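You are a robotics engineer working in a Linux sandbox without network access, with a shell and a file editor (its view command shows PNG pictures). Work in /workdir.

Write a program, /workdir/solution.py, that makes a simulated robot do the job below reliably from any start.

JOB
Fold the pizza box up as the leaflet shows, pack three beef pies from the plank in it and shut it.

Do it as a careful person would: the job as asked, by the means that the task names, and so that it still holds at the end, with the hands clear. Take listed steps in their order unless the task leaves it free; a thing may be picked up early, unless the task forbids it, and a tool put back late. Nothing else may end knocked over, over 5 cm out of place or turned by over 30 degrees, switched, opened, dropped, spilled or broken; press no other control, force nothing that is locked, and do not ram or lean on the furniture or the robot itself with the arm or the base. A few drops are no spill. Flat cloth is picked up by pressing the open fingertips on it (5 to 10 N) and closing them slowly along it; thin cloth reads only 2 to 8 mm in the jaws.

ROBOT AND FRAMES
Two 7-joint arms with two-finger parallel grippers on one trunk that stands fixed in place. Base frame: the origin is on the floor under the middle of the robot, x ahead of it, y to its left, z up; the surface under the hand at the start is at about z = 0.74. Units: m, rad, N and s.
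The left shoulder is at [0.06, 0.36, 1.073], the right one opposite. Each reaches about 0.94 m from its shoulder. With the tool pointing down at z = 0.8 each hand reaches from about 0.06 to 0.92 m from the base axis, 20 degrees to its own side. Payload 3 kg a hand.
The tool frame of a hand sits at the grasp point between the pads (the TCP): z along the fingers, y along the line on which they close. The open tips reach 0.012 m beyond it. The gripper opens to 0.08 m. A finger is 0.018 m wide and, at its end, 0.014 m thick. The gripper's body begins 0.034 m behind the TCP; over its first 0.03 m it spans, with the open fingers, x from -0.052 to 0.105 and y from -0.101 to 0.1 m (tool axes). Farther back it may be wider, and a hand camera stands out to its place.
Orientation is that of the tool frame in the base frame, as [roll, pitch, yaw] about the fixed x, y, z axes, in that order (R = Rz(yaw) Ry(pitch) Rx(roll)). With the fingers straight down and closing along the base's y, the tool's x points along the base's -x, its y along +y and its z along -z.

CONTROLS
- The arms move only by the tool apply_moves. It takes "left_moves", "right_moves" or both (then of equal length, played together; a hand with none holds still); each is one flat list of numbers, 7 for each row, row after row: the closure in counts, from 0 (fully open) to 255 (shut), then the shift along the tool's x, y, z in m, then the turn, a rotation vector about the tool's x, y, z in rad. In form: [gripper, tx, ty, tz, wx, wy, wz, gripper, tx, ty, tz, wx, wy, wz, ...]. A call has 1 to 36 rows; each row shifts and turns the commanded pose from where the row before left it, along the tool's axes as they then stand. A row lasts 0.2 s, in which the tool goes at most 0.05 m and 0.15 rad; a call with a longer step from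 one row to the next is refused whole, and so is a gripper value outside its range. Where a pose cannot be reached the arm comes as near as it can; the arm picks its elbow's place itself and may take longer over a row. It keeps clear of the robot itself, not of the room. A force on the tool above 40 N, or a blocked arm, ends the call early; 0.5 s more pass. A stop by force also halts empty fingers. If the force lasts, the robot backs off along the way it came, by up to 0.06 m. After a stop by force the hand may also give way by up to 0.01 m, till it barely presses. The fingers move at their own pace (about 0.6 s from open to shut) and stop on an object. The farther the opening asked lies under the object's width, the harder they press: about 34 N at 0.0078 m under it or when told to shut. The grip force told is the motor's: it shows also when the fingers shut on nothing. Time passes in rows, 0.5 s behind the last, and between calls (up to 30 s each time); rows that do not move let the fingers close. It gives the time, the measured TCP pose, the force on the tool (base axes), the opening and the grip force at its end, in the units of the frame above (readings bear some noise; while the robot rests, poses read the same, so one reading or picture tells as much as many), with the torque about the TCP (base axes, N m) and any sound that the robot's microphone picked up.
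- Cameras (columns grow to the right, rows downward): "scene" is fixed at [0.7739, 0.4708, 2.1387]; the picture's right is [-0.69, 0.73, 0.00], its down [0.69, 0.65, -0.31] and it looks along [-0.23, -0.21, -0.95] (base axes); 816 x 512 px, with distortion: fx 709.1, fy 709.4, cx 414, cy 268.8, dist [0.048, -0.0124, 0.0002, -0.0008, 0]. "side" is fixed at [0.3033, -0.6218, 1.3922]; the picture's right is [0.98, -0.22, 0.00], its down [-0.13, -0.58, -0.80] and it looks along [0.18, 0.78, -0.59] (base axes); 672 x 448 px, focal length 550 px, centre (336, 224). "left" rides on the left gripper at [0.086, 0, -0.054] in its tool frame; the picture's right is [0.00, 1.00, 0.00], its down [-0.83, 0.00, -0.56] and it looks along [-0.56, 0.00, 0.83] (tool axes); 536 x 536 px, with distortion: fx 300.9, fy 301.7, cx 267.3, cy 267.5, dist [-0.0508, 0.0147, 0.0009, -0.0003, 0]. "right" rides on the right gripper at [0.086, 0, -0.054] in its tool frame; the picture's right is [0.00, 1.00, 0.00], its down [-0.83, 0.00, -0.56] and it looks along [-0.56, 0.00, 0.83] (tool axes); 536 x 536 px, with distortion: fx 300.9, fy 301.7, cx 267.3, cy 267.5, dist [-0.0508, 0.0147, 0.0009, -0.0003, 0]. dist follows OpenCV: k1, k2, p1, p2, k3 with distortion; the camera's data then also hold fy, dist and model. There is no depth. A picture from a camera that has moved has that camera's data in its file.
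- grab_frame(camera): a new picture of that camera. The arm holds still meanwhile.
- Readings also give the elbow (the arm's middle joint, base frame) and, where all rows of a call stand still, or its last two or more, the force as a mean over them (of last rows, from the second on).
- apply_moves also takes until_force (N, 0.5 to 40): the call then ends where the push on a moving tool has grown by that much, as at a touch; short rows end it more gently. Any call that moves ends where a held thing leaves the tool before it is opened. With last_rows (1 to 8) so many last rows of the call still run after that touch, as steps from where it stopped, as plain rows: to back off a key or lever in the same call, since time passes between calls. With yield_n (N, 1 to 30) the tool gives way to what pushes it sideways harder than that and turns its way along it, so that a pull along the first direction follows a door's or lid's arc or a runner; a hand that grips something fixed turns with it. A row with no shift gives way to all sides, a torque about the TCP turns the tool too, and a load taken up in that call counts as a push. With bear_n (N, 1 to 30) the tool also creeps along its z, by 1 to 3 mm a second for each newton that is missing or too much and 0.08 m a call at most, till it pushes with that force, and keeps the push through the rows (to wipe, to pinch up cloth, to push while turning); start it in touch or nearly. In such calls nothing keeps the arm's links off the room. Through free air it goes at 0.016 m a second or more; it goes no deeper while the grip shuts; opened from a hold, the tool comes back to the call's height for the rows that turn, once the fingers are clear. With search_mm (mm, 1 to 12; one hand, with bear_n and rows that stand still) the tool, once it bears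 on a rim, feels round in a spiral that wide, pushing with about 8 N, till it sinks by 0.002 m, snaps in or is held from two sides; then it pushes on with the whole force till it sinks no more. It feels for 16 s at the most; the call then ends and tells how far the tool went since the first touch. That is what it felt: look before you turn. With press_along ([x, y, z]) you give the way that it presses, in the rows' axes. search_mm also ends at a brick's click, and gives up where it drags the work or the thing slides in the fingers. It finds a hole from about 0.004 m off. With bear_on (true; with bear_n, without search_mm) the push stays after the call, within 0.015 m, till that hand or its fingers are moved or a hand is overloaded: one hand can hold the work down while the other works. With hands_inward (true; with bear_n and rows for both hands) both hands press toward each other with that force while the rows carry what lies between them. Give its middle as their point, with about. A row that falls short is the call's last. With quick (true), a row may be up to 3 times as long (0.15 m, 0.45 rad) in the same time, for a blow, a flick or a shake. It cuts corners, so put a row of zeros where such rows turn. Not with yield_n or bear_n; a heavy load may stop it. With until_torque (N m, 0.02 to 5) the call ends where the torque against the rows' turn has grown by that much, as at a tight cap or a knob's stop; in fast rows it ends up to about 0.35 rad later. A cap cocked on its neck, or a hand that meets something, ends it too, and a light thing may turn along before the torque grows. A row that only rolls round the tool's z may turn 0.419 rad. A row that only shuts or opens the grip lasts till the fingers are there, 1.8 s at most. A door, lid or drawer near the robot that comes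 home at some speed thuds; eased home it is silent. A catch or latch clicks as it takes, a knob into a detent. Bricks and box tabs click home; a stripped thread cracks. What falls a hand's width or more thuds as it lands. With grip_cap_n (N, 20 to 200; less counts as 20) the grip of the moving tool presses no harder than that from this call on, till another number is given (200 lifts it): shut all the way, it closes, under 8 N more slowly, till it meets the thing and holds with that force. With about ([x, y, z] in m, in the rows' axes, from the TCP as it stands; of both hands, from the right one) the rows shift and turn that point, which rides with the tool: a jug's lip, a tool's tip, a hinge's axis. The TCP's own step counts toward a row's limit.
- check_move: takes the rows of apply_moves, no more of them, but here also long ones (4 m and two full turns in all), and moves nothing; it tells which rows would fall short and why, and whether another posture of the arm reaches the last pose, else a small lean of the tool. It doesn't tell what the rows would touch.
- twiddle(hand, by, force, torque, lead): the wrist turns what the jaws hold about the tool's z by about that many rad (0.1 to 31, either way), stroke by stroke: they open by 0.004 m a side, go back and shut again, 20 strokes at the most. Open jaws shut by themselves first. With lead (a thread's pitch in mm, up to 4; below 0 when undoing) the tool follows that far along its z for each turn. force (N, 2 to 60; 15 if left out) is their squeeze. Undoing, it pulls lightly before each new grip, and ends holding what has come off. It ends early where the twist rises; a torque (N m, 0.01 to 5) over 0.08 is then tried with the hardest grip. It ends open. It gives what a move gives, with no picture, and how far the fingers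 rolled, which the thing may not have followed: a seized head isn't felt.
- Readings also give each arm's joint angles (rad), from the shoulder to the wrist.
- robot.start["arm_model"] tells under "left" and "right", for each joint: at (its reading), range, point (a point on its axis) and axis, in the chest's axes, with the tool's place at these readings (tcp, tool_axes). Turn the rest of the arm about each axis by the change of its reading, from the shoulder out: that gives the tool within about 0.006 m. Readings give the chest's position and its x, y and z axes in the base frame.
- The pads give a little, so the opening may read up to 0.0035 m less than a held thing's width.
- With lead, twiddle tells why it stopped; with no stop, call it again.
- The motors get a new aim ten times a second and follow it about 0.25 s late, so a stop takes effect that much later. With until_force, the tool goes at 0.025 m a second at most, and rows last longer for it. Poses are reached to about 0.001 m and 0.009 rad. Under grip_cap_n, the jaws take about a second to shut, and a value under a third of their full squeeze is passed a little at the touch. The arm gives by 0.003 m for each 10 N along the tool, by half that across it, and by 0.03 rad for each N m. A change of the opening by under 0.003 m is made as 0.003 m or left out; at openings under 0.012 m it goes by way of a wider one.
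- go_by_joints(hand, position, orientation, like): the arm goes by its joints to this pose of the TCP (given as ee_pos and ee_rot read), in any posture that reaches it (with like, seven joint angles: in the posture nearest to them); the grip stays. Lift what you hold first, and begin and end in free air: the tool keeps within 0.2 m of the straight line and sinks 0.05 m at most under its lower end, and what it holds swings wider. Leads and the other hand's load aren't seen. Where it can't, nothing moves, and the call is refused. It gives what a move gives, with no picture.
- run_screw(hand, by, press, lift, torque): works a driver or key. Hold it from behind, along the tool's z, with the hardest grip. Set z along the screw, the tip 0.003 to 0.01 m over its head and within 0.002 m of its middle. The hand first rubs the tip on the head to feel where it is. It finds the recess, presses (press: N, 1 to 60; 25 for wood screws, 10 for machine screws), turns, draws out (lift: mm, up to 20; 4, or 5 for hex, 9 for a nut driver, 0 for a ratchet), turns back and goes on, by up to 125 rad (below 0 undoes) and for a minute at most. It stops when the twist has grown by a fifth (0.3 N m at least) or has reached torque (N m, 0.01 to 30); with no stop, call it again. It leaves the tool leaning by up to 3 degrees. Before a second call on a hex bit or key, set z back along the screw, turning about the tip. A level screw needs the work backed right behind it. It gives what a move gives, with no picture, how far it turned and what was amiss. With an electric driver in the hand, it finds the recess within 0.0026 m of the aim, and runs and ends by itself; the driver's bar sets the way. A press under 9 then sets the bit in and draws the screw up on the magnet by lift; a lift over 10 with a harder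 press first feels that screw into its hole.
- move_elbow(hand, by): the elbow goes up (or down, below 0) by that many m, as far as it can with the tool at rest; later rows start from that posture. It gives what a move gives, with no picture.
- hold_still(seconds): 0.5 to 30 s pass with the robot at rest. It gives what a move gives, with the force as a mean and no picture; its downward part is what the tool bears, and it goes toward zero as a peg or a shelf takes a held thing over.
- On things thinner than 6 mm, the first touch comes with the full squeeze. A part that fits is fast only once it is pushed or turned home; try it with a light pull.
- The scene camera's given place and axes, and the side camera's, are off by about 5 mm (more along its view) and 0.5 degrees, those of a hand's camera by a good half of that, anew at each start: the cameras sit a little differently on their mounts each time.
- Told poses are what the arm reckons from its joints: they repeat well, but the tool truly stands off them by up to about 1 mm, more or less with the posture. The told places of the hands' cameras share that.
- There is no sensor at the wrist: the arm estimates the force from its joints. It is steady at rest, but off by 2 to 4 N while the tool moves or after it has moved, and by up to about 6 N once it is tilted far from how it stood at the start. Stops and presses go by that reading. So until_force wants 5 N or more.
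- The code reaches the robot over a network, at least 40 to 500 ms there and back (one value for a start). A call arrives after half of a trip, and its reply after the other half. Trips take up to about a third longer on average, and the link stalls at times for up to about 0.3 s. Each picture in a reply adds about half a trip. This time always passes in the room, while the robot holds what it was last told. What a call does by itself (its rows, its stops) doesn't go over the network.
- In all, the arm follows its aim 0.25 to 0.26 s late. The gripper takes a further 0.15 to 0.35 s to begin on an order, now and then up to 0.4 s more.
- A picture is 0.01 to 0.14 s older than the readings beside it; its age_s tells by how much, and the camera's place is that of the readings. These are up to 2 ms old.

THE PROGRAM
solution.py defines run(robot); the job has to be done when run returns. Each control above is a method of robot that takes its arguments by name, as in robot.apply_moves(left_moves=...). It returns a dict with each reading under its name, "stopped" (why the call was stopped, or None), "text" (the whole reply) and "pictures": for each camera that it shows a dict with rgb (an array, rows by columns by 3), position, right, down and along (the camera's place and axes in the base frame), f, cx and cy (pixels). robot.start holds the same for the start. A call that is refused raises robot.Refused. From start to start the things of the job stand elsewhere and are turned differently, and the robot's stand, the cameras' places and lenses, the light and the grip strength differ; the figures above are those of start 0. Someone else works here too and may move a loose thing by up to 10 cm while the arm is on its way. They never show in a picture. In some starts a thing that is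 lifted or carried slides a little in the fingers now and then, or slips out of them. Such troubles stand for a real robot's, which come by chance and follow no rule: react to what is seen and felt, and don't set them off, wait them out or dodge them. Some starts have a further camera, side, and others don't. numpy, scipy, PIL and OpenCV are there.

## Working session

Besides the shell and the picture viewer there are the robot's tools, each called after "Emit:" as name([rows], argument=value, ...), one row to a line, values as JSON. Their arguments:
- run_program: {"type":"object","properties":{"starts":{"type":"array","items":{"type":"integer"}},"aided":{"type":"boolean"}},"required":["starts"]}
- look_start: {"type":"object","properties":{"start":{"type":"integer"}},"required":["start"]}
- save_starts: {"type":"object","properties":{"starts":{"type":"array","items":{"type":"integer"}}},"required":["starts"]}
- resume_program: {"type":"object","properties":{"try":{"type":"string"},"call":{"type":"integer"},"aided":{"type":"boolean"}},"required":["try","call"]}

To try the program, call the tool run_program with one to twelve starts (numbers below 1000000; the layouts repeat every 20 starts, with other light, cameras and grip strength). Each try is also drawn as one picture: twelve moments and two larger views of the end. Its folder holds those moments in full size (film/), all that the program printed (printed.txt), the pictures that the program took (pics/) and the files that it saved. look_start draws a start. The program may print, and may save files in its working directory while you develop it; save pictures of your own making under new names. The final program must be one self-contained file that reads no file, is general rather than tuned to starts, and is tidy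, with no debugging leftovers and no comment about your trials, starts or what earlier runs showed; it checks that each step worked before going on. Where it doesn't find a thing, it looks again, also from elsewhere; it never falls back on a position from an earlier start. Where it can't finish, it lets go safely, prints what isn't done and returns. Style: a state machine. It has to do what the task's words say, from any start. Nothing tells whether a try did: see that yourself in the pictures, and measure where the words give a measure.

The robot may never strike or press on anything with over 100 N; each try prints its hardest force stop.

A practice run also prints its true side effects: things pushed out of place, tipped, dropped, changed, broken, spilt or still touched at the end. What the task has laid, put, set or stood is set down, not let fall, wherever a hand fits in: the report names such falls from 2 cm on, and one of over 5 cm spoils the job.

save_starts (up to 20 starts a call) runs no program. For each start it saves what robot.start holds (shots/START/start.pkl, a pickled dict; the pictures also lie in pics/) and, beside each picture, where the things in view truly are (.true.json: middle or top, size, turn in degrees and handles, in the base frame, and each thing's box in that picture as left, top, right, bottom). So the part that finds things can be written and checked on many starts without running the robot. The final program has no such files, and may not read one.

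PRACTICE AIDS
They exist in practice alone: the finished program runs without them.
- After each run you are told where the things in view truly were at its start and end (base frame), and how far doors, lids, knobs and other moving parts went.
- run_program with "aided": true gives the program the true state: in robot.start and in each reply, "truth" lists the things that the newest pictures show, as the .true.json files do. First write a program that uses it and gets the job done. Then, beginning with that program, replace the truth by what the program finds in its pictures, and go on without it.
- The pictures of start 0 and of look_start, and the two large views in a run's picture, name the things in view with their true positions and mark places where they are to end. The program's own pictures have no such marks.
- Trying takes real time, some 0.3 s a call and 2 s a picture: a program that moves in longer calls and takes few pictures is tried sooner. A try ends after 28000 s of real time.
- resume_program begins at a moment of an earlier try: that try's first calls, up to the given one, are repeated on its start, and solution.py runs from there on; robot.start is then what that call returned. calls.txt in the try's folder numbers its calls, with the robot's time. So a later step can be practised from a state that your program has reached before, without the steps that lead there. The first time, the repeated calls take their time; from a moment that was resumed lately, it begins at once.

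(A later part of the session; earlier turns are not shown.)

```bash
cd /workdir; cat src/e_fold.py
```

```text
class Crease:
    """A crease that lies on the table, with a flap of the given depth beyond it."""

    def __init__(self, hinge, outward, depth):
        self.hinge, self.outward, self.depth = vec(*hinge, 0), vec(*outward, 0), depth

    def tool(self, yaw, lean_out=0):
        return tool(yaw, lean_out * self.outward[:2])

    def finger(self, out, height, axes):
        """The waypoint that puts the fingers' lower edge, on the side that faces the crease, at this spot."""
        edge = vec(-FINGER_HALF * np.sign((axes.T @ self.outward)[0]), 0, TIP)
        return self.hinge + out * self.outward + height * UP - axes @ edge, axes

    def push_spot(self, angle, lead, below_rim=11):
        """Where that edge pushes the flap when it stands at `angle`; `lead` is how far it aims into the card."""
        s, c, half = sin(angle), cos(angle), CARD / 2
        if angle < 90:
            drop = np.interp(angle, (20, 60), (8, below_rim))
            return self.depth * c + half * s - lead, max(2.0, half + self.depth * s - half * c - drop)
        reach = self.depth - below_rim
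        return reach * c + (half - lead) * s, half + reach * s - (half - lead) * c


def lid_point(back, lid, along, off=0.0):
    """The point `along` the lid from its hinge and `off` its middle plane, inward, at these two crease angles."""
    def way(angle):
        return vec(0, -cos(angle), sin(angle))
    return vec(0, -WALL_HINGE, CARD / 2) + WALL_HEIGHT * way(back) + along * way(back + lid) + off * way(back + lid + 90)


def inner_wall_point(front, top, inner, along):
    """(v, z) of a point on the inner wall's outer face."""
    def way(angle):
        return vec(cos(angle), sin(angle))
    heading = front + top + inner
    return (vec(WALL_HINGE, CARD / 2) + WALL_HEIGHT * way(front) + TOP_WIDTH * way(front + top)
            + along * way(heading) + CARD / 2 * way(heading - 90))


class Folder:
    """The hand movements that fold the card. Creases spring back by about half, so most are bent too far."""

    SKIM = 0.8      # height of a fingertip that is to catch the edge of flat card

    def __init__(self, arms):
        self.arms = arms

    def slide(self, goal):
        """Cage two opposite corners of the flat card between the fingertips and slide it to `goal`."""
        arms, here = self.arms, self.arms.frame
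        side, yaw = (1, 53) if here.heading > -12 else (-1, 127)
        corner = Crease((-70.5 * side, -FLAP_HINGE - FLAP_DEPTH), (-0.6 * side, -0.8), 0)

        def cage(clear, height, frame=here):
            poses = {'left': (vec(side * (97.5 + 0.7 * clear), 166.5 + 0.7 * clear, TIP + height), tool(0), 0),
                     'right': corner.finger(clear - 13, height, corner.tool(yaw, -14)) + (36,)}
            return {hand: (here.from_base(frame.to_base(place)), here.axes.T @ frame.axes @ axes, opening)
                    for hand, (place, axes, opening) in poses.items()}

        def through(*poses):
            return {hand: [pose[hand] for pose in poses] for hand in HANDS}

        arms.fly(through(cage(10, 100), cage(10, 9), cage(10, 4), cage(10, 4)))
        arms.move(through(cage(10, 0.5), cage(10, 0.5)), step=1)
        if max(arms.give(hand)[2] for hand in HANDS) > 1.8:
            raise Trouble('a finger came down on the card')
        arms.move(through(cage(10, 1.6), cage(4, 1.6), cage(0, 1.6)))
        travel = max(np.linalg.norm(cage(0, 0, goal)[hand][0] - cage(0, 0)[hand][0]) for hand in HANDS)
        try:
            for share in np.r_[np.arange(12, travel, 36) / travel, 1]:
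                arms.trust_heights()
                frame = Frame(*(here.origin + share * (goal.origin - here.origin))[:2],
                              here.heading + share * (goal.heading - here.heading))
                arms.move(cage(0, 1.6, frame), step=6)
        finally:
            free = {hand: arms.aimed(hand)[0] + cage(10, 0.5, frame)[hand][0] - cage(0, 0, frame)[hand][0] for hand in HANDS}
            arms.fly({hand: [(place,), (place,), (place + 8 * UP,), (place + 50 * UP,)] for hand, place in free.items()})
        arms.frame = goal

    def buckle(self, creases, squeeze, top):
        """Squeeze the flat card between both hands and lift its edges, so that both flaps start to fold."""
        arms = self.arms
        axes = {hand: crease.tool(0, -6) for hand, crease in creases.items()}
        depth = next(iter(creases.values())).depth

        def through(spots):
            return {hand: [crease.finger(out, height + level[hand], axes[hand]) for out, height in spots(hand)]
                    for hand, crease in creases.items()}

        def up_when_pushed(hand):
            return creases[hand].outward[0]

        level = arms.feel_table({hand: crease.finger(depth + 5, 0, axes[hand]) + (40,) for hand, crease in creases.items()})
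        arms.move(through(lambda hand: [(depth + 5, self.SKIM + 0.4)] * 2 + [
            (depth - inward, self.SKIM + rise - up_when_pushed(hand) * offset)
            for inward, rise, offset in ((-1, 0, 0), (1, 0, 0), (3, 0.2, 0.5), (4, 1.5, 1), (5, 3, 1))]))
        give = {hand: arms.give(hand) for hand in creases}
        out = {hand: give[hand] @ crease.outward for hand, crease in creases.items()}
        mean_out = np.mean(list(out.values()))
        if not 2.5 < mean_out < 9.5:
            raise Trouble('the fingers did not meet both edges of the card')

        def arc(hand):
            for angle, share in ((5, .75), (7, .9), (10, 1), (10, 1), (13, 1), (13, 1), (17, 1), (21, .95),
                                 (21, .95), (26, .85), (33, .75), (top, .65)):
                scale = share * squeeze / mean_out
                radius = depth - 5 + out[hand] * (1 - scale)
                yield radius * cos(angle), self.SKIM + radius * sin(angle) - scale * give[hand][2]
            yield from ((depth * cos(top), depth * sin(top)), (depth * cos(25) + 3, depth * sin(25)), (depth + 8, 12))

        arms.move(through(arc))

    def lift_edge(self, hand, crease, yaw, top, bite=6.0):
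        """Start a fold with one hand: press the finger against the card's edge and lift it by friction."""
        arms, depth, axes = self.arms, crease.depth, crease.tool(yaw, -4)

        def through(spots):
            return {hand: [crease.finger(out, height + level[hand], axes) for out, height in spots]}

        level = arms.feel_table({hand: crease.finger(depth + 5, 0, axes) + (20,)})
        arms.move(through([(depth + 5, self.SKIM + 0.4)] * 2 + [
            (depth - inward, self.SKIM + rise) for inward, rise in ((-1, 0), (1, 0), (3, 0), (bite - 1, .5), (bite, 2.5))]))
        radius = depth - bite
        arms.move(through([(radius * cos(a), self.SKIM + radius * sin(a)) for a in np.linspace(7, top, 9)]
                          + [(depth * cos(top), depth * sin(top)),
                             (depth * cos(top - 15) + 3, depth * sin(top - 15)), (depth + 7, 13)]))

    @staticmethod
    def bend_way(crease, start, top, lead, axes_at, count=None):
        angles = np.linspace(start, top, count or int((top - start) / 8) + 2)
        return [crease.finger(*crease.push_spot(a, np.interp(a, (start, start + 14), (min(1, lead), lead))), axes_at(a))
                for a in angles]

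    @staticmethod
    def release_way(crease, top, axes_at):
        rest = 0.6 * top - 4
        angles = np.arange(top, rest - 25, -15)
        way = [crease.finger(*crease.push_spot(a, -3), axes_at(a)) for a in angles]
        return way + [(way[-1][0] + 6 * crease.outward,)]

    def fold_sides(self, angle):
        """Bend both side walls far over at once; pushing at the same height, the hands back each other."""
        arms, top, sign = self.arms, 136, {'left': 1, 'right': -1}
        creases = {hand: Crease((s * SIDE_HINGE, 0), (s, 0), SIDE_DEPTH) for hand, s in sign.items()}
        stands = {hand: min(75, angle[SIDE[s] + ' side']) for hand, s in sign.items()}
        self.line_up(sign, 0)
        if min(stands.values()) < 10:
            self.start_pair(creases, stands, 11.7, 40)
            stands = {hand: max(a, 14) for hand, a in stands.items()}

        def axes_at(hand, a):
            return creases[hand].tool(0, np.interp(a, (80, 125), (0, 25 if hand == 'left' else 16)))

        arms.fly({hand: crease.finger(SIDE_DEPTH + 7, crease.push_spot(stands[hand], 0)[1], tool(0)) + (40,)
                  for hand, crease in creases.items()})
        self.bend_pair(creases, stands, top, 3, axes_at)
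        arms.wait(7)
        arms.fly({hand: self.release_way(crease, top, partial(axes_at, hand)) for hand, crease in creases.items()})
        self.fall_out()

    def start_pair(self, creases, stands, squeeze, top):
        """Get two facing flaps off the table: together, or the one that is still flat while a hand holds the card."""
        arms = self.arms
        flat, other = sorted(stands, key=stands.get)
        if stands[other] < 10:
            return self.buckle(creases, squeeze, top)
        crease = creases[other]
        arms.press(other, *(crease.hinge - 20 * crease.outward)[:2], crease.tool(0, 10), 80, 9)
        self.lift_edge(flat, creases[flat], 0, top + 4)
        arms.rise(other, 70)
        arms.fly({other: crease.finger(crease.depth + 7, 60, tool(0))})

    def bend_pair(self, creases, stands, top, lead, axes_at):
        """Bend two facing flaps to `top` at one pace, and make sure on the way that each finger has its flap."""
        arms, midway = self.arms, max(55, max(stands.values()) + 10)
        arms.move({hand: self.bend_way(crease, stands[hand], midway, lead, partial(axes_at, hand), 7)
                   for hand, crease in creases.items()})
        if sum(arms.give(hand) @ crease.outward for hand, crease in creases.items()) < 1.5:
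            raise Trouble('a flap has not come up')
        arms.move({hand: [crease.finger(*crease.push_spot(a, lead), axes_at(hand, a))
                          for a in np.linspace(midway, top, int((top - midway) / 6) + 2)[1:]]
                   for hand, crease in creases.items()})

    def line_up(self, sign, v, height=120):
        """Bring one hand behind the other, each over its side of the card."""
        self.arms.fly({hand: [(vec(side * out, v + shift * (1 if hand == 'left' else -1), z), tool(0))
                              for out, shift, z in ((90, 130, height + 40), (140, 70, height + 20), (150, 20, height))]
                       for hand, side in sign.items()})

    def in_line(self):
        left, right = (self.arms.aimed(hand)[0] for hand in HANDS)
        return abs(left[1] - right[1]) < 160 < abs(left[0] - right[0])

    def fall_out(self, height=110):
        """Draw the hands back from the card, lift them and bring them side by side again."""
        places = {hand: self.arms.aimed(hand)[0] for hand in HANDS}
        ways = {}
        for hand, (u, v, z) in places.items():
            u = 152 * np.sign(2 * u - sum(place[0] for place in places.values()))
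            aside, top = (1 if hand == 'left' else -1), max(height, z + 15)
            ways[hand] = [(vec(u, v, z + 15), tool(0)), (vec(u, v, top),), (vec(u * 0.92, v + 70 * aside, top + 20),),
                          (vec(u * 0.5, min(v + 130 * aside, 150), top + 30),)]
        self.arms.fly(ways)
        self.arms.lift_elbows()

    def fold_ears(self, end, sides):
        """Sweep the ears at one end inward, far over, while the other hand holds the card down at the other end.

        The finger rises with the ear, which hangs on a leaning wall; held low, the ear would snag on the floor.
        """
        arms, top = self.arms, 160
        hand, holder = ('left', 'right') if end > 0 else ('right', 'left')
        arms.fly({hand: (vec(0, end * 190, 140), tool(0), 0), holder: (vec(0, -end * 175, 140), tool(end * 90), 80)})
        arms.press(holder, 0, -end * 175, tool(end * 90), 80, 9)
        for side in sides:
            axes = tool(0, (6 * side, 0))
            hinge = vec(side * 93, end * EAR_HINGE, 16) - axes @ (0, 0, TIP)

            def spot(angle, clear=0):
                along = vec(-side * sin(angle), end * cos(angle), 0)
                normal = vec(side * cos(angle), end * sin(angle), 0)
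                radius = np.interp(angle, (0, 20, 45, 70, 90, 115, 150), (56, 58, 54, 48, 46, 46, 44))
                beside = CARD / 2 + 9 * abs(normal[0]) + 16 * abs(normal[1]) + clear
                return hinge + radius * along + beside * normal + 8 * sin(angle) * UP

            arms.fly({hand: [(vec(*spot(0, 16)[:2], 90), axes), (spot(0, 16),)]})
            arms.move({hand: [(spot(a),) for a in np.linspace(0, top, 16)]})
            arms.wait(4)
            arms.fly({hand: [(spot(a),) for a in np.linspace(top, 70, 6)] + [(vec(*spot(70)[:2], 90),)]})
        arms.fly({hand: (vec(0, end * 190, 120), tool(0))})
        arms.rise(holder)

    def raise_front(self, angle):
        """Curl the front panels up, from their free edge inward."""
        arms = self.arms
        arms.fly({'left': (vec(0, 210, 140), tool(-90), 20), 'right': (vec(0, -90, 140), tool(0), 20)})
        arms.press('right', 0, -72, tool(0, (8, 0)), 20, 9)
        wall = Crease((0, WALL_HINGE), (0, 1), 86)
        inner = Crease((0, WALL_HINGE + WALL_HEIGHT + TOP_WIDTH), (0, 1), INNER_DEPTH)
        axes, start = wall.tool(-90, -4), angle['front'] + angle['top'] + angle['inner']
        if start < 9:
            self.lift_edge('left', Crease((0, 147), (0, 1), 49), -90, 50, bite=5.5)

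        def spot(angle):
            return wall.finger(wall.depth * cos(angle), CARD / 2 + wall.depth * sin(angle) - 13, axes)

        arms.fly({'left': [wall.finger(106, 15, axes), wall.finger(102.5, 2.5, axes)]})
        arms.move({'left': self.bend_way(inner, np.clip(start, 12, 30), 55, 3, lambda a: axes)
                   + [spot(a) for a in np.arange(34, 101, 6)]})
        arms.wait(3)
        arms.fly({'left': [spot(a) for a in np.arange(90, 40, -12)] + [(vec(0, 190, 120),)]})
        arms.rise('right')

    def roll_front(self, angle):
        """Roll the inner wall over the front ears, and end with the fingers astride the double wall.

        A fingertip runs over the narrow top strip, for both its creases have to bend alike. The right hand
        bears on the back ears meanwhile: that holds the box and sets the side walls upright.
        """
        arms = self.arms

        def on_ears(height, opening):
            return vec(0, -EAR_HINGE, height + TIP), tool(90), opening

        def leading(v, height):
            return vec(0, v + FINGER_THICK + 11.5, height + TIP), tool(0), 23

        def trailing(v, height, lean, opening):
            axes = tool(0, (0, lean))
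            return vec(0, v, height) - axes @ (0, opening / 2, TIP), axes, opening

        arms.fly({'left': (vec(0, 215, 140), tool(0), 23), 'right': on_ears(125, 80)})
        arms.fly({'right': [on_ears(100, 80), on_ears(54, 80)]})
        arms.move({'right': [on_ears(*spot) for spot in ((47, 80), (44, 74), (41, 68), (38, 62), (34, 62), (31, 62))
                             for _ in range(3)]})
        if arms.give('right')[2] < 4:
            raise Trouble('the holding hand did not come down on the back ears')
        now = vec(angle['front'], angle['top'], angle['inner'])
        if now[1] + now[2] < 72:
            way = [inner_wall_point(*(now + k * vec(90 - now[0], 12, 12)), 12) for k in np.linspace(0, 1, 6)]
            arms.fly({'left': [leading(way[0][0] + 30, 110), leading(way[0][0] + 22, way[0][1] - 3)]})
            way += [(80, 59), (76, 55.5), (72, 50), (72, 50), (66, 50), (69, 50), (69, 50)]
            arms.move({'left': [leading(*spot) for spot in way]}, step=6)
            arms.move({'left': [leading(*spot) for spot in ((69, 42), (68, 36), (66, 30), (62, 20), (61, 9))]}, step=3)
        else:       # rolled before and sprung back: the outer finger sets the wall upright, the inner one presses it in
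            clear = WALL_HINGE + WALL_HEIGHT * cos(now[0]) + 12
            arms.fly({'left': [trailing(clear, 100, 27, 64), trailing(clear, 33, 27, 64)]})
            arms.move({'left': [trailing(*spot) for spot in (
                (98, 37, 27, 64), (98, 37, 27, 52), (98, 37, 27, 42), (98, 37, 27, 34), (98, 37, 27, 32), (98, 35, 18, 30),
                (98, 32, 9, 28), (98, 28, 0, 26), (98, 20, 0, 24), (98, 9, 0, 23))]}, step=4, swing=3)
        arms.rise('right')

    def straddle_front(self):
        self.arms.fly({'left': [(vec(0, EAR_HINGE, 120), tool(0), 60), (vec(0, EAR_HINGE - 5, 30),)]})

    def seat_tabs(self, count):
        """Pinch the double wall lightly and press it down with the palm until so many tabs have clicked home."""
        arms, goal = self.arms, self.arms.clicks + count

        def astride(height, opening, lean=0):
            axes = tool(0, (0, lean))
            return vec(0, EAR_HINGE, height) - axes @ (0, 0, TIP), axes, opening

        for squeeze in (8, 8, 4):
            if arms.clicks < goal:      # the tabs drag on the floor; rocking the hand lifts the inner wall past it
                arms.move({'left': [astride(13, 22, -5)] * 2 + [astride(13, squeeze, -5)] * 5
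                           + [astride(13, squeeze, lean) for lean in (-2, 1, 4, 4, 2, 0, 0)]})
            for height in (3, -1, -4):
                if arms.clicks < goal and arms.width('left') < 13:
                    arms.move({'left': [astride(height, squeeze)] * 3}, step=5)
        arms.move({'left': [astride(14, opening) for opening in (14, 14, 30, 30, 70, 70, 70)]})
        arms.fly({'left': (vec(0, EAR_HINGE, 120),)})

    def fold_wings(self, angle):
        """Fold both wings just upright: their spring against the side walls is what keeps the lid shut."""
        arms, v = self.arms, -240
        sign = {'left': -1, 'right': 1}
        creases = {hand: Crease((s * WING_HINGE, v), (s, 0), WING_DEPTH) for hand, s in sign.items()}
        stands = {hand: angle[SIDE[s] + ' wing'] for hand, s in sign.items()}
        self.line_up(sign, v)
        if min(stands.values()) < 10:
            self.start_pair(creases, stands, 13.7, 45)
            stands = {hand: max(a, 15) for hand, a in stands.items()}
        arms.fly({hand: crease.finger(WING_DEPTH + 6, crease.push_spot(stands[hand], 0)[1], tool(0)) + (40,)
                  for hand, crease in creases.items()})
        self.bend_pair(creases, stands, 88, 4, lambda hand, a: tool(0))
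        arms.fly({hand: [crease.finger(*spot, tool(0)) for spot in ((3, 27), (12, 24), (24, 20), (WING_DEPTH + 6, 20))]
                  for hand, crease in creases.items()})
        self.fall_out()

    def fold_flap(self, start):
        """Bend the flap right over, so that it rests a little past upright and slips in behind the front wall."""
        arms, top = self.arms, 168
        crease = Crease((0, -FLAP_HINGE), (0, -1), FLAP_DEPTH)
        arms.fly({'left': (vec(0, -120, 150), tool(-90), 80), 'right': (vec(0, -380, 140), tool(90), 20)})
        arms.press('left', 0, -180, tool(-90, (0, 6)), 80, 9)
        if start < 10:
            self.lift_edge('right', crease, 90, 48)
            start = 16
        axes = crease.tool(90, 6)
        out, height = crease.push_spot(start, 1)
        arms.fly({'right': [crease.finger(FLAP_DEPTH + 6, height + 1, axes), crease.finger(out + 3, height, axes)]})
        arms.move({'right': self.bend_way(crease, start, top, 3, lambda a: axes)})
        arms.wait(6)
        arms.fly({'right': self.release_way(crease, top, lambda a: axes)})
        arms.rise('right', 120)
        arms.rise('left', 140)

    def hold_tray(self):
        """Bear on the tray near its front, with the wrist well clear of where the lid will swing."""
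        axes = tool(-90, (0, 11))
        self.arms.fly({'left': [(vec(0, 46, 150), tool(-90), 80), (vec(0, 46, 90), axes)]})
        self.arms.lift_elbows(15)
        self.arms.press('left', 0, 46, axes, 80, 6, hover=80)

    def start_lid(self, flap):
        """Take the lid by its flap and lift it until it no longer falls back flat."""
        arms, top = self.arms, 52

        def pinch(angle, flex=0.0):
            heading = angle + min(flap, 100) - flex
            return lid_point(angle, 0, LID_LENGTH) + 24 * vec(0, -cos(heading), sin(heading)), tool(0, (0, heading - 90))

        arms.fly({'right': (vec(0, -322, 120), tool(0), 36)})
        self.hold_tray()
        arms.fly({'right': [(pinch(0)[0] + (0, 5, 45), pinch(0)[1]), pinch(0)]})
        arms.grip('right', 0)
        if not 1 < arms.width('right') < 6:
            raise Trouble('the flap is not between the fingers')
        arms.move({'right': [pinch(a, min(a / 2, 8)) for a in np.linspace(3, top, 13)]})
        arms.wait(3)
        arms.move({'right': [pinch(a, 8 * (a - 24) / (top - 24)) for a in np.linspace(top, 24, 6)]})
        arms.grip('right', 36)
        place, axes = arms.aimed('right')
        arms.fly({'right': [(place - 45 * axes[:, 2],), (vec(0, -320, 190), tool(0))]})
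        arms.rise('left', 140)

    def raise_lid(self, start):
        """Push the lid up from behind until the back wall stands."""
        arms, lean, top = self.arms, 20, 92
        axes = tool(90, (0, -lean))

        def behind(angle, clear=0.0):
            inset = np.interp(angle, (10, 45), (11, 22))
            on_face = angle < 90 - lean
            bend = np.interp(angle, (20, 40), (0, 8)) + max(0, angle - 90)
            touch = lid_point(min(angle, 90), bend, LID_LENGTH - (0 if on_face else inset), -CARD / 2)
            return touch - (0, clear, 0) - axes @ (-FINGER_HALF, 0, TIP - (inset if on_face else 0)), axes, 0

        first = behind(start - 1, 14)[0]
        arms.fly({'right': (vec(0, first[1] - 30, first[2] + 110), axes, 0)})
        self.hold_tray()
        arms.fly({'right': [(first + (0, -20, 0),), (first,)]})
        arms.move({'right': [behind(a) for a in np.linspace(start, top, 20)]})
        arms.wait(6)
        arms.fly({'right': [behind(a, 4) for a in np.linspace(top, 40, 7)]})
        arms.fly({'right': [(arms.aimed('right')[0] + (0, -50, 20),), (vec(0, -340, 270), tool(30))]})
        arms.rise('left', 140)

    def shut_lid(self, angle):
        """Hold both wings in with one corner of a fingertip each, and swing the lid down between the side walls.

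        The tray is drawn forward all the way: its drag on the table is what sets the back wall upright.
        """
        arms, along, off, end = self.arms, 150, 24, 166
        sign = {'left': -1, 'right': 1}
        back, start = angle['back'], angle['back'] + angle['lid']
        wings = {hand: min(85, angle[SIDE[s] + ' wing']) for hand, s in sign.items()}
        held = {hand: 83 - 0.4 * min(25, wing - min(wings.values())) for hand, wing in wings.items()}
        first = min(start, 80)      # lower down, a wing may lie outside its wall

        def beside(hand, out, slope, wing=90, above=0.0):
            side, axes = sign[hand], tool(15 * sign[hand], (14 * sign[hand], 0))
            corner = axes @ (side * FINGER_HALF, FINGER_THICK, TIP)
            wall = np.interp(slope, (40, 80, 100, 115, 125), (34, 66, 78, 86, 90))
            wall = back if slope == start else max(wall, min(back, slope))
            drag = np.interp(slope, (max(60, first), 130, end), (0, 42, 50)) * (slope != start)
            point = lid_point(wall, slope - wall, along, off - WING_DEPTH * (1 - sin(wing)))
            return point + (side * out, drag, above) - corner, axes, 0

        def rim(wing):
            return WING_HINGE + CARD / 2 + WING_DEPTH * cos(wing)

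        self.line_up(sign, beside('left', 0, start)[0][1], 240)
        arms.fly({hand: [beside(hand, 138, start, above=60), beside(hand, rim(wing) + 8, start, wing)]
                  for hand, wing in wings.items()})
        arms.move({hand: [beside(hand, rim(w) - 3 - 3 * k / 8, start, w) for k, w in enumerate(np.linspace(wing, 90, 9))]
                   + [beside(hand, held[hand], start)] for hand, wing in wings.items()})
        if sum(arms.give(hand)[0] * side for hand, side in sign.items()) < 1.5:
            raise Trouble('the fingers do not hold both wings')
        arms.move({hand: [beside(hand, held[hand], s) for s in np.linspace(first, end, 37)[1:]] for hand in HANDS}, step=20)
        arms.move({hand: [beside(hand, out, end) for out in (86, 90, 96, 104, 115)] for hand in HANDS})
        self.fall_out(130)

    def press_lid(self):
        arms = self.arms
        arms.fly({'left': [(vec(0, 60, 170), tool(0), 40), (vec(0, 60, 115),)]})
        arms.move({'left': (vec(0, 60, 59.5),)}, step=4)
        arms.wait(4)
        arms.rise('left', 150)
```

```bash
cd /workdir; cat src/f_job.py src/x_truth.py; cat dev/mk2.sh dev/last.sh
```

```text
def both(name, angle):
    return {f'{side} {name}': angle for side in SIDE.values()}


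class Job:
    """The state machine. Every state acts, then looks; what is seen decides which state comes next."""

    STEPS = {'find': 'finding the box', 'place': 'sliding the card within reach', 'sides': 'folding the side walls',
             'back_ears': 'folding the back ears', 'front_ears': 'folding the front ears',
             'front': 'raising the front wall', 'roll': 'rolling the front wall over', 'tabs': 'seating the tabs',
             'wings': 'folding the wings', 'flap': 'folding the flap', 'lid_off_table': 'lifting the lid',
             'lid_up': 'raising the back wall', 'find_pies': 'finding the pies', 'pack': 'packing the pies',
             'shut': 'shutting the lid', 'press': 'pressing the lid home'}
    TRIES = {'pack': 10, 'find_pies': 10, 'find': 8}
    SPRUNG_BACK = {'front': 53, 'top': 52, 'inner': 56}
    USUAL = {'sides': both('side', 78), 'back_ears': both('back ear', 91), 'front_ears': both('front ear', 91),
             'front': {'front': 37, 'top': 3, 'inner': 34}, 'roll': SPRUNG_BACK, 'tabs': SPRUNG_BACK,
             'wings': both('wing', 44), 'flap': {'flap': 102}, 'lid_off_table': {'back': 12, 'lid': -2},
             'lid_up': {'back': 34, 'lid': 7}, 'shut': {'back': 90, 'lid': 75, **both('wing', 87)},
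             'press': {'lid': 89}}      # the angles at which a step tends to leave the creases that it works on
    LOCKED = {'front': 89.6, 'top': 80.5, 'inner': 99, **both('side', 88.7), **both('front ear', 89.6)}
    SURVEYS = ((480, 40), (600, 120), (440, -120), (600, -120))
    PIE_SURVEYS = ((90, 360, 260, 0), (150, 380, 300, 50), (-20, 220, 260, 0), (230, 250, 260, 0))
    SLOTS = ((36, 24, 0), (-36, 24, 0), (0, -38, -90))      # u, v and the hand's yaw for each pie

    def __init__(self, robot):
        self.arms, self.eyes = Arms(robot), Eyes(robot)
        self.folder = Folder(self.arms)
        self.mishaps = Trouble, robot.Refused
        self.tries = dict.fromkeys(self.STEPS, 0)
        self.box = Box(np.zeros(len(COORDINATES)))
        self.usual = {}
        self.calibrated = False
        self.work_x = None
        self.clicks_before_roll = None
        self.pies = []

    def run(self):
        state = 'find'
        while state != 'done':
            if self.tries[state] >= self.TRIES.get(state, 5):
                print(f'Not finished: {self.STEPS[state]} did not succeed, and the steps after it are not done.')
                return
            self.tries[state] += 1
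            self.usual = self.USUAL.get(state, self.usual)
            self.attempt(state, getattr(self, state))
            state = self.next_state() if self.calibrated and self.attempt(state, self.look) else 'find'
        print('The box is folded, packed and shut.')

    def attempt(self, state, action):
        try:
            action()
            return True
        except self.mishaps as mishap:
            print(f'While {self.STEPS[state]}: {mishap}')
            self.let_go()
            return False

    def let_go(self):
        arms = self.arms
        away = [self.folder.fall_out] if self.folder.in_line() else [partial(arms.rise, hand, 150) for hand in HANDS]
        for step in [arms.back_out] + away:
            try:
                step()
            except self.mishaps as mishap:
                print(f'While letting go: {mishap}')

    def next_state(self):
        angle = self.box.angle

        def all_over(least, ending):
            return all(value >= least for name, value in angle.items() if name.endswith(ending))

        if self.loose_tabs():
            if angle['front'] > 82 and self.clicks_before_roll is not None:
                return 'tabs'
            if max(angle['far side'], angle['near side']) < 10 and not self.in_place():
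                return 'place'
            if not all_over(60 if all_over(40, 'back ear') else 68, 'side'):
                return 'sides'
            if not all_over(80, 'back ear'):
                return 'back_ears'
            if not all_over(80, 'front ear'):
                return 'front_ears'
            return 'front' if angle['front'] < 28 else 'roll'
        if angle['lid'] > 65 and angle['back'] > 80 and all_over(70, 'wing'):
            return 'done' if angle['lid'] > 86.5 else 'press'
        if angle['back'] + angle['lid'] < 5.5:
            return 'wings' if not all_over(33, 'wing') else 'flap' if angle['flap'] < 92 else 'lid_off_table'
        if angle['back'] < 26:
            return 'lid_up'
        return 'shut' if len(self.packed()) >= 3 else 'pack' if self.loose_pies() else 'find_pies'

    def view(self, left, right):
        """Pictures from both hands, each at (u, v, height, yaw), tipped so that its camera looks well down."""
        arms, ways = self.arms, {}
        for hand, (u, v, height, yaw) in zip(HANDS, (left, right)):
            here = arms.aimed(hand)[0]
            ways[hand] = [(vec(*here[:2], max(height - 50, here[2])),),
                          (vec(u, v, height), tool(yaw, (20 * cos(yaw), 20 * sin(yaw))), 80)]
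        try:
            arms.fly(ways)
        except OutOfReach:
            pass        # a picture from nearly there serves as well
        arms.lift_elbows()
        return [self.eyes.picture(hand) for hand in HANDS]

    def take_box(self, box):
        self.box, self.arms.frame = box, box.frame

    def look(self):
        """Bring what is known of the box and the pies up to date; if the box has shifted, look again from over it."""
        for _ in range(3):
            angle = {**self.box.angle, **self.usual}
            right = (0, -130, 220, 10) if angle['lid'] > 60 else (20, -230, 280, 10) if angle['back'] > 25 else (0, -230, 200, 10)
            views = self.view((0, 70, 200, -10), right)
            box = self.eyes.track(self.box, views, self.usual, {} if self.loose_tabs() else self.LOCKED)
            if box is None:
                raise Trouble('the box is not to be seen')
            shift = np.abs((box.state - self.box.state)[:3] * (1, 1, 4)).max()
            self.take_box(box)
            if shift < 25:
                break
        self.usual = {}
        if box.angle['back'] + box.angle['lid'] < 75:
            self.pies = self.eyes.pies(views[:1], self.pies)

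    def find(self):
        """Search from high up, each time from somewhere else; the first views of the card also gauge the cameras."""
        self.arms.frame = Frame(*self.SURVEYS[(self.tries['find'] - 1) // 2 % len(self.SURVEYS)], 0)
        views = self.view((50, 160, 280, -10), (50, -160, 280, 10))
        box = self.eyes.search(self.box.having(self.usual), views) or self.eyes.search(self.box, views)
        if box is None:
            raise Trouble('the box is not in view')
        self.take_box(box)
        if not self.calibrated:
            for left, right in (((20, 60, 200, -10), (20, -230, 200, 10)), ((20, 40, 190, -90), (20, -300, 190, -60)),
                                ((40, 120, 180, 50), (20, -220, 190, 90))):
                views += self.view(left, right)
            self.take_box(self.eyes.calibrate(self.box, views))
            self.calibrated = True
            self.pies = self.eyes.pies(views, [])

    def work_place(self):
        """Square to the robot, as near as the table allows, and clear of the pies' plank."""
        x = self.work_x or 435
        y = min([-20] + [pie[1] - 300 for pie in self.pies if abs(pie[0] - x) < 150])
        return Frame(x, max(y, -50), 0)

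    def in_place(self):
        here, goal = self.box.frame, self.work_place()
        return self.work_x and np.abs(here.origin - goal.origin).max() < 12 and abs(here.heading) < 3

    def table_reaches(self, x):
        """Feel with a fingertip, beside the card, whether the table's top reaches to x."""
        arms = self.arms
        spots = [vec(x, y, TABLE_Z) for y in (0, 50, -50, 100, -100, 150, -150, -200, -250, -300)]
        free = [spot for spot, (u, v, _) in zip(spots, self.box.frame.from_base(spots)) if abs(u) > 165 or not -390 < v < 225]
        if not free:
            return True
        arms.frame = Frame(x, free[0][1], 0)
        hand, other, away = ('left', 'right', -300) if free[0][1] >= 0 else ('right', 'left', 300)
        try:
            arms.fly({hand: (vec(0, 0, 120), tool(0), 0), other: (vec(130, away, 200), tool(0))})
            arms.fly({hand: [(vec(0, 0, TIP + 10),), (vec(0, 0, TIP + 4),)]})
            arms.move({hand: [(vec(0, 0, TIP - 4),)] * 2}, step=1)
            found = arms.give(hand)[2] > 2
            arms.rise(hand, 60)
        finally:
            arms.frame = self.box.frame
        return found

    def place(self):
        """Slide the flat card to where both arms can work on it."""
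        if self.work_x is None:
            found_x = self.box.frame.origin[0]
            self.work_x = next((x for x in np.arange(np.clip(found_x + 20, 405, 435), 560, 30)
                                if x > found_x - 45 or self.table_reaches(x - 115)), 560)
            self.look()
        goal = self.work_place()
        self.folder.slide(goal)
        self.take_box(self.box.having({'x': goal.origin[0], 'y': goal.origin[1], 'heading': goal.heading}))

    def sides(self):
        self.folder.fold_sides(self.box.angle)

    def ears(self, end):
        self.folder.fold_ears(end, [s for s in SIDE if self.box.angle[f'{SIDE[s]} {END[end]} ear'] < 80])

    def back_ears(self):
        self.ears(-1)

    def front_ears(self):
        self.ears(1)

    def front(self):
        self.folder.raise_front(self.box.angle)

    def roll(self):
        self.clicks_before_roll = self.arms.clicks
        self.folder.roll_front(self.box.angle)
        self.folder.seat_tabs(self.loose_tabs())

    def tabs(self):
        self.folder.straddle_front()
        self.folder.seat_tabs(self.loose_tabs())

    def loose_tabs(self):
        return 2 if self.clicks_before_roll is None else max(0, 2 - (self.arms.clicks - self.clicks_before_roll))

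    def wings(self):
        self.folder.fold_wings(self.box.angle)

    def flap(self):
        self.folder.fold_flap(self.box.angle['flap'])

    def lid_off_table(self):
        self.folder.start_lid(self.box.angle['flap'])

    def lid_up(self):
        self.folder.raise_lid(self.box.angle['back'] + self.box.angle['lid'])

    def packed(self):
        return [pie for pie in map(self.box.frame.from_base, self.pies) if np.abs(pie[:2]).max() < 75]

    def loose_pies(self):
        return [pie for pie in map(self.box.frame.from_base, self.pies) if np.abs(pie[:2]).max() > 110]

    def find_pies(self):
        spot = self.PIE_SURVEYS[(self.tries['find_pies'] - 1) % len(self.PIE_SURVEYS)]
        self.pies = self.eyes.pies(self.view(spot, (20, -230, 280, 10))[:1], self.pies)

    def hover_over_pie(self):
        """Bring the open fingers over the nearest loose pie, following it if it has been moved."""
        arms, pie = self.arms, min(self.loose_pies(), key=lambda p: p[1])
        for _ in range(4):
            gaps = [p - pie for p in self.loose_pies() if 30 < np.linalg.norm(p - pie) < 130]
            yaw = min((0, -30, 30, -60, 60, -90),
                      key=lambda a: max([0.5] + [abs(tool(a)[:, 1] @ gap) / np.linalg.norm(gap) for gap in gaps]))
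            arms.fly({'left': [(vec(*arms.aimed('left')[0][:2], 160),), (vec(*pie[:2], 130), tool(yaw), 76)]})
            arms.lift_elbows()
            self.pies = self.eyes.pies([self.eyes.picture('left')], self.pies)
            if not self.loose_pies():
                break
            aimed, pie = pie, min(self.loose_pies(), key=lambda p: np.linalg.norm(p - pie))
            if np.linalg.norm((pie - aimed)[:2]) < 20:
                return pie
        raise Trouble('the pie is no longer there')

    def pack(self):
        arms, frame = self.arms, self.box.frame
        u, v, yaw = max(self.SLOTS, key=lambda slot: min([56] + [np.linalg.norm(p[:2] - slot[:2]) for p in self.packed()]))
        pie = self.hover_over_pie()
        hold = vec(*pie[:2], pie[2] + 4)
        arms.fly({'left': [(vec(*pie[:2], 90),), (hold + 24 * UP,)]})
        arms.move({'left': (hold,)}, step=10)
        if arms.give('left')[2] > 2.5:
            raise Trouble('a finger came down on the pie')
        arms.grip('left', 50)
        gate = vec(u, v) + (pie[:2] - (u, v)) * min(1, 185 / np.linalg.norm(pie[:2] - (u, v)))
        try:
            if arms.grip_force('left') < 2:
                raise Trouble('the fingers did not meet the pie')
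            arms.move({'left': [(hold + 10 * UP,), (vec(*pie[:2], 65),), (vec(*gate, 65), tool(yaw)), (vec(*gate, 77),),
                                (vec(u, v, 77),), (vec(u, v, 32),), (vec(u, v, 26),), (vec(u, v, CARD + 18),)]}, step=30)
        except Trouble:
            if arms.grip_force('left') > 2:
                arms.fly({'left': [(vec(*arms.aimed('left')[0][:2], 82),), (vec(*pie[:2], 82),), (hold + 8 * UP,), (hold,)]}, step=25)
                arms.grip('left', 70)
            raise
        self.pies = [p for p in self.pies if np.linalg.norm(p - frame.to_base(pie)) > 40]
        arms.grip('left', 64)
        arms.rise('left', 120)

    def shut(self):
        self.folder.shut_lid(self.box.angle)

    def press(self):
        self.folder.press_lid()


def run(robot):
    Job(robot).run()
# ---------------- development only: perception from the truth, logs and data
import pickle
np.set_printoptions(precision=1, suppress=True, linewidth=200)
_LOG = open('log.txt', 'w')
def log(*a): print(*a, file=_LOG, flush=True)
NAMES = {'left side':'far side','right side':'near side','left front ear':'far front ear','right front ear':'near front ear','left back ear':'far back ear','right back ear':'near back ear','front wall':'front','wall top':'top','inner wall':'inner','back wall':'back','lid':'lid','left lid wing':'far wing','right lid wing':'near wing','lid flap':'flap'}
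SHORT = {'far side':'fS','near side':'nS','far front ear':'fFe','near front ear':'nFe','far back ear':'fBe','near back ear':'nBe','far wing':'fW','near wing':'nW'}
def show(angle, prev=None): return ' '.join('%s=%.0f'%(SHORT.get(k,k),v) for k,v in angle.items() if abs(v-(prev or {}).get(k,0))>1.5)
class TBox:
    def __init__(s, frame, angle): s.frame, s.angle = frame, dict(angle)
_ANG = {}
def true_state(things, old=None):
    T = {t['name'].replace('pizza box ',''): t for t in things}
    angle = dict(old.angle) if old else {k: 0.0 for k in NAMES.values()}
    angle.update(_ANG); angle.update({NAMES[k]: t['now'] for k, t in T.items() if k in NAMES})
    _ANG.update(angle)
    if 'pizza box' not in T: return TBox(old.frame if old else None, angle)
    t = T['pizza box']; th = (t['yaw']+360) % 360-180; A = [(0,0)]; P = [t['centre'][:2]]
    ref = {'left side':(91.5,0),'right side':(-91.5,0),'back wall':(0,-96.5),'front wall':(0,96.5)}
    if abs(angle['back']) < 1:
        ref['lid'] = (0,-144.8)
        if abs(angle['lid']) < 1: ref.update({'left lid wing':(87.1,-236.3),'right lid wing':(-87.1,-236.3),'lid flap':(0,-328)})
    for k, q in ref.items():
        if k in T: A.append(q); P.append(T[k]['pivot'][:2])
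    A = np.array(A,float); P = np.array(P)*1000
    if len(A) > 3:
        a = A-A.mean(0); p = P-P.mean(0); th = np.degrees(np.arctan2((a[:,0]*p[:,1]-a[:,1]*p[:,0]).sum(), (a*p).sum()))
    return TBox(Frame(*(P.mean(0)-turn((0,0,th))[:2,:2]@A.mean(0)), th), angle)
def true_pies(things):
    out = []
    for t in things:
        if t['name'] == 'beef pie' and all(np.linalg.norm(vec(*t['centre'])*1000-p) > 10 for p in out): out.append(vec(*t['centre'])*1000)
    return out
DATA = []; _NOW = [0]
_Eyes = Eyes; _STEP = ['']
class Eyes(_Eyes):
    n = 0; state = None
    def picture(s, hand):
        r = s.robot.grab_frame(camera=hand); p = r['pictures'][hand]; v = View(hand, p, s.mounts[hand])
        v.raw = dict({k: x for k, x in p.items() if k != 'rgb'}, truth=r.get('truth', []), name=hand, n=s.n); s.n += 1
        return v
    def note(s, tag, views, box, **more):
        things = [t for v in views for t in v.raw['truth']]; old = getattr(s, 'seen', None); line = '%-13s t=%.0f '%(tag, _NOW[0])
        line += 'box %.0f %.0f %.1f '%tuple(box.state[:3])+show(box.angle, old and old.angle) if box else 'NOT SEEN'
        d = dict(tag=tag, views=[v.raw for v in views], seen=box and box.state, mounts={h: m.copy() for h, m in s.mounts.items()}, **more)
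        if things:
            st = s.state = true_state(things, s.state)
            if st.frame: d.update(pose=(*st.frame.origin[:2], st.frame.heading), angle=dict(st.angle), pies=true_pies(things))
            if box and st.frame:
                e = box.state[:3]-d['pose']; bad = ['%s=%.0f'%(SHORT.get(k,k), a) for k, a in st.angle.items() if abs(a-box.angle[k]) > (2 if k == 'lid' else 9 if 'ear' in k else 5.5)]
                if bad or np.abs(e*(1,1,3)).max() > 2.2: line += ' !TRUE %s '%e+' '.join(bad)
        s.seen = box or old; DATA.append(d); pickle.dump(DATA, open('data.pkl', 'wb')); log(line)
    def track(s, box, views, usual, fixed):
        new = _Eyes.track(s, box, views, usual, fixed); s.note(_STEP[0], views, new, before=box.state, usual=usual, fixed=fixed); return new
    def calibrate(s, box, views):
        new = _Eyes.calibrate(s, box, views); s.note('calib', views, new); return new
    def search(s, shape, views):
        new = _Eyes.search(s, shape, views)
        if new is None or _NOW[0] > 15: s.note('search', views, new, before=shape.state)
        return new
    def pies(s, views, known):
        out = _Eyes.pies(views, known); T = true_pies([t for v in views for t in v.raw['truth']])
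        if _STEP[0] in ('pack', 'find_pies'): print('   pies', *[p.round(0) for p in out], 'true', *T, file=_TRACE)
        return out
_attempt = Job.attempt
def _att(s, state, action):
    _STEP[0] = state; return _attempt(s, state, action)
Job.attempt = _att
def _swivel(s, h):
    d = s.measured(h)[0][:2]-SHOULDER[h]; e = 1000*vec(*s.reply[h+'_elbow'][:2])-SHOULDER[h]
    return (d[0]*e[1]-d[1]*e[0])/np.linalg.norm(d)
_TRACE = open('trace.txt', 'w'); _take0 = Arms._take; _play0 = Arms._play
def _trace(s, hands, mark=''):
    import sys
    _NOW[0] = s.reply['time']; f = sys._getframe(1); names = []
    while f: names.append(f.f_code.co_name); f = f.f_back
    who = '/'.join([n for n in names if n not in ('_trace','_play','move','fly','run','<module>','_run_code','_run_module_code','run_path','_run_module_as_main','<genexpr>')][:2])
    ang = {NAMES[k]: t['now'] for t in s.reply.get('truth', []) for k in [t['name'].replace('pizza box ','')] if k in NAMES}
    _ANG.update(ang); prev = getattr(s, '_ang', {}); ch = show(ang, prev); s._ang = {**prev, **{k: v for k, v in ang.items() if abs(v-prev.get(k,0)) > 1.5}}
    line = '%s%.0f %s '%(mark, s.reply['time'], who)+' '.join('%s%s e%s F%s w%.0f g%.0f'%(h[0], s.place(h).round(0), s.give(h), (s.frame.axes.T@vec(*s.reply[h+'_contact_force'])).round(0), s.width(h), s.grip_force(h)) for h in hands)+' elb %.0f %.0f y%.0f '%(_swivel(s,'left'), _swivel(s,'right'), 1000*s.reply['left_elbow'][1])+ch
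    line = line.replace('. ',' ').replace('.]',']').replace('[ ','[').replace('[ ','[').replace('  ',' ').replace('  ',' ')
    print(line, file=_TRACE, flush=True); return line
def _play(s, chains):
    try: _play0(s, chains)
    except Trouble:
        log(_trace(s, chains, 'STOP ')); log('   ', (s.reply['stopped'] or '')[:110], *_extra(s)); raise
    _trace(s, chains)
    if _extra(s): log('  NOTE t=%.0f'%s.reply['time'], *_extra(s))
def _extra(s): return [l[:200] for l in s.reply['text'].split('\n') if l.strip() and not l.startswith(('left_','right_','time','chest','stop','hardest')) and 'joints allow' not in l]
Arms._play = _play
_let_go0 = Job.let_go
def _let_go(s):
    import sys
    log('  TROUBLE', str(sys.exc_info()[1])[:80]); _let_go0(s); s._troubles = getattr(s, '_troubles', 0)+1
    if s._troubles >= MAX_TROUBLES: raise SystemExit
Job.let_go = _let_go
MAX_TROUBLES = 6
_run0 = run
def run(robot):
    try: _run0(robot)
    except SystemExit: pass
#!/bin/bash
# dev build: the program plus logs; "final" builds the program alone
cd /workdir; python - "$1" <<'PY'
import sys
parts = [open('src/%s.py' % n).read().strip('\n') for n in 'a_head b_arms c_model d_eyes e_fold f_job'.split()]
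if sys.argv[1] != 'final': parts += [open('src/x_truth.py').read()] + ([open(sys.argv[1]).read()] if sys.argv[1] else [])
open('solution.py', 'w').write('\n\n\n'.join(parts) + '\n')
PY
python -m py_compile solution.py
#!/bin/bash
# prints the logs of the newest batch of runs
n=$(ls /workdir/runs | sort -V | tail -1 | cut -d_ -f1); date
for d in $(ls -d /workdir/runs/${n}_* | sort -V); do echo "== $d"; cut -c1-${1:-250} $d/log.txt | tail -${2:-200}; tail -4 $d/printed.txt | cut -c1-200; done
```

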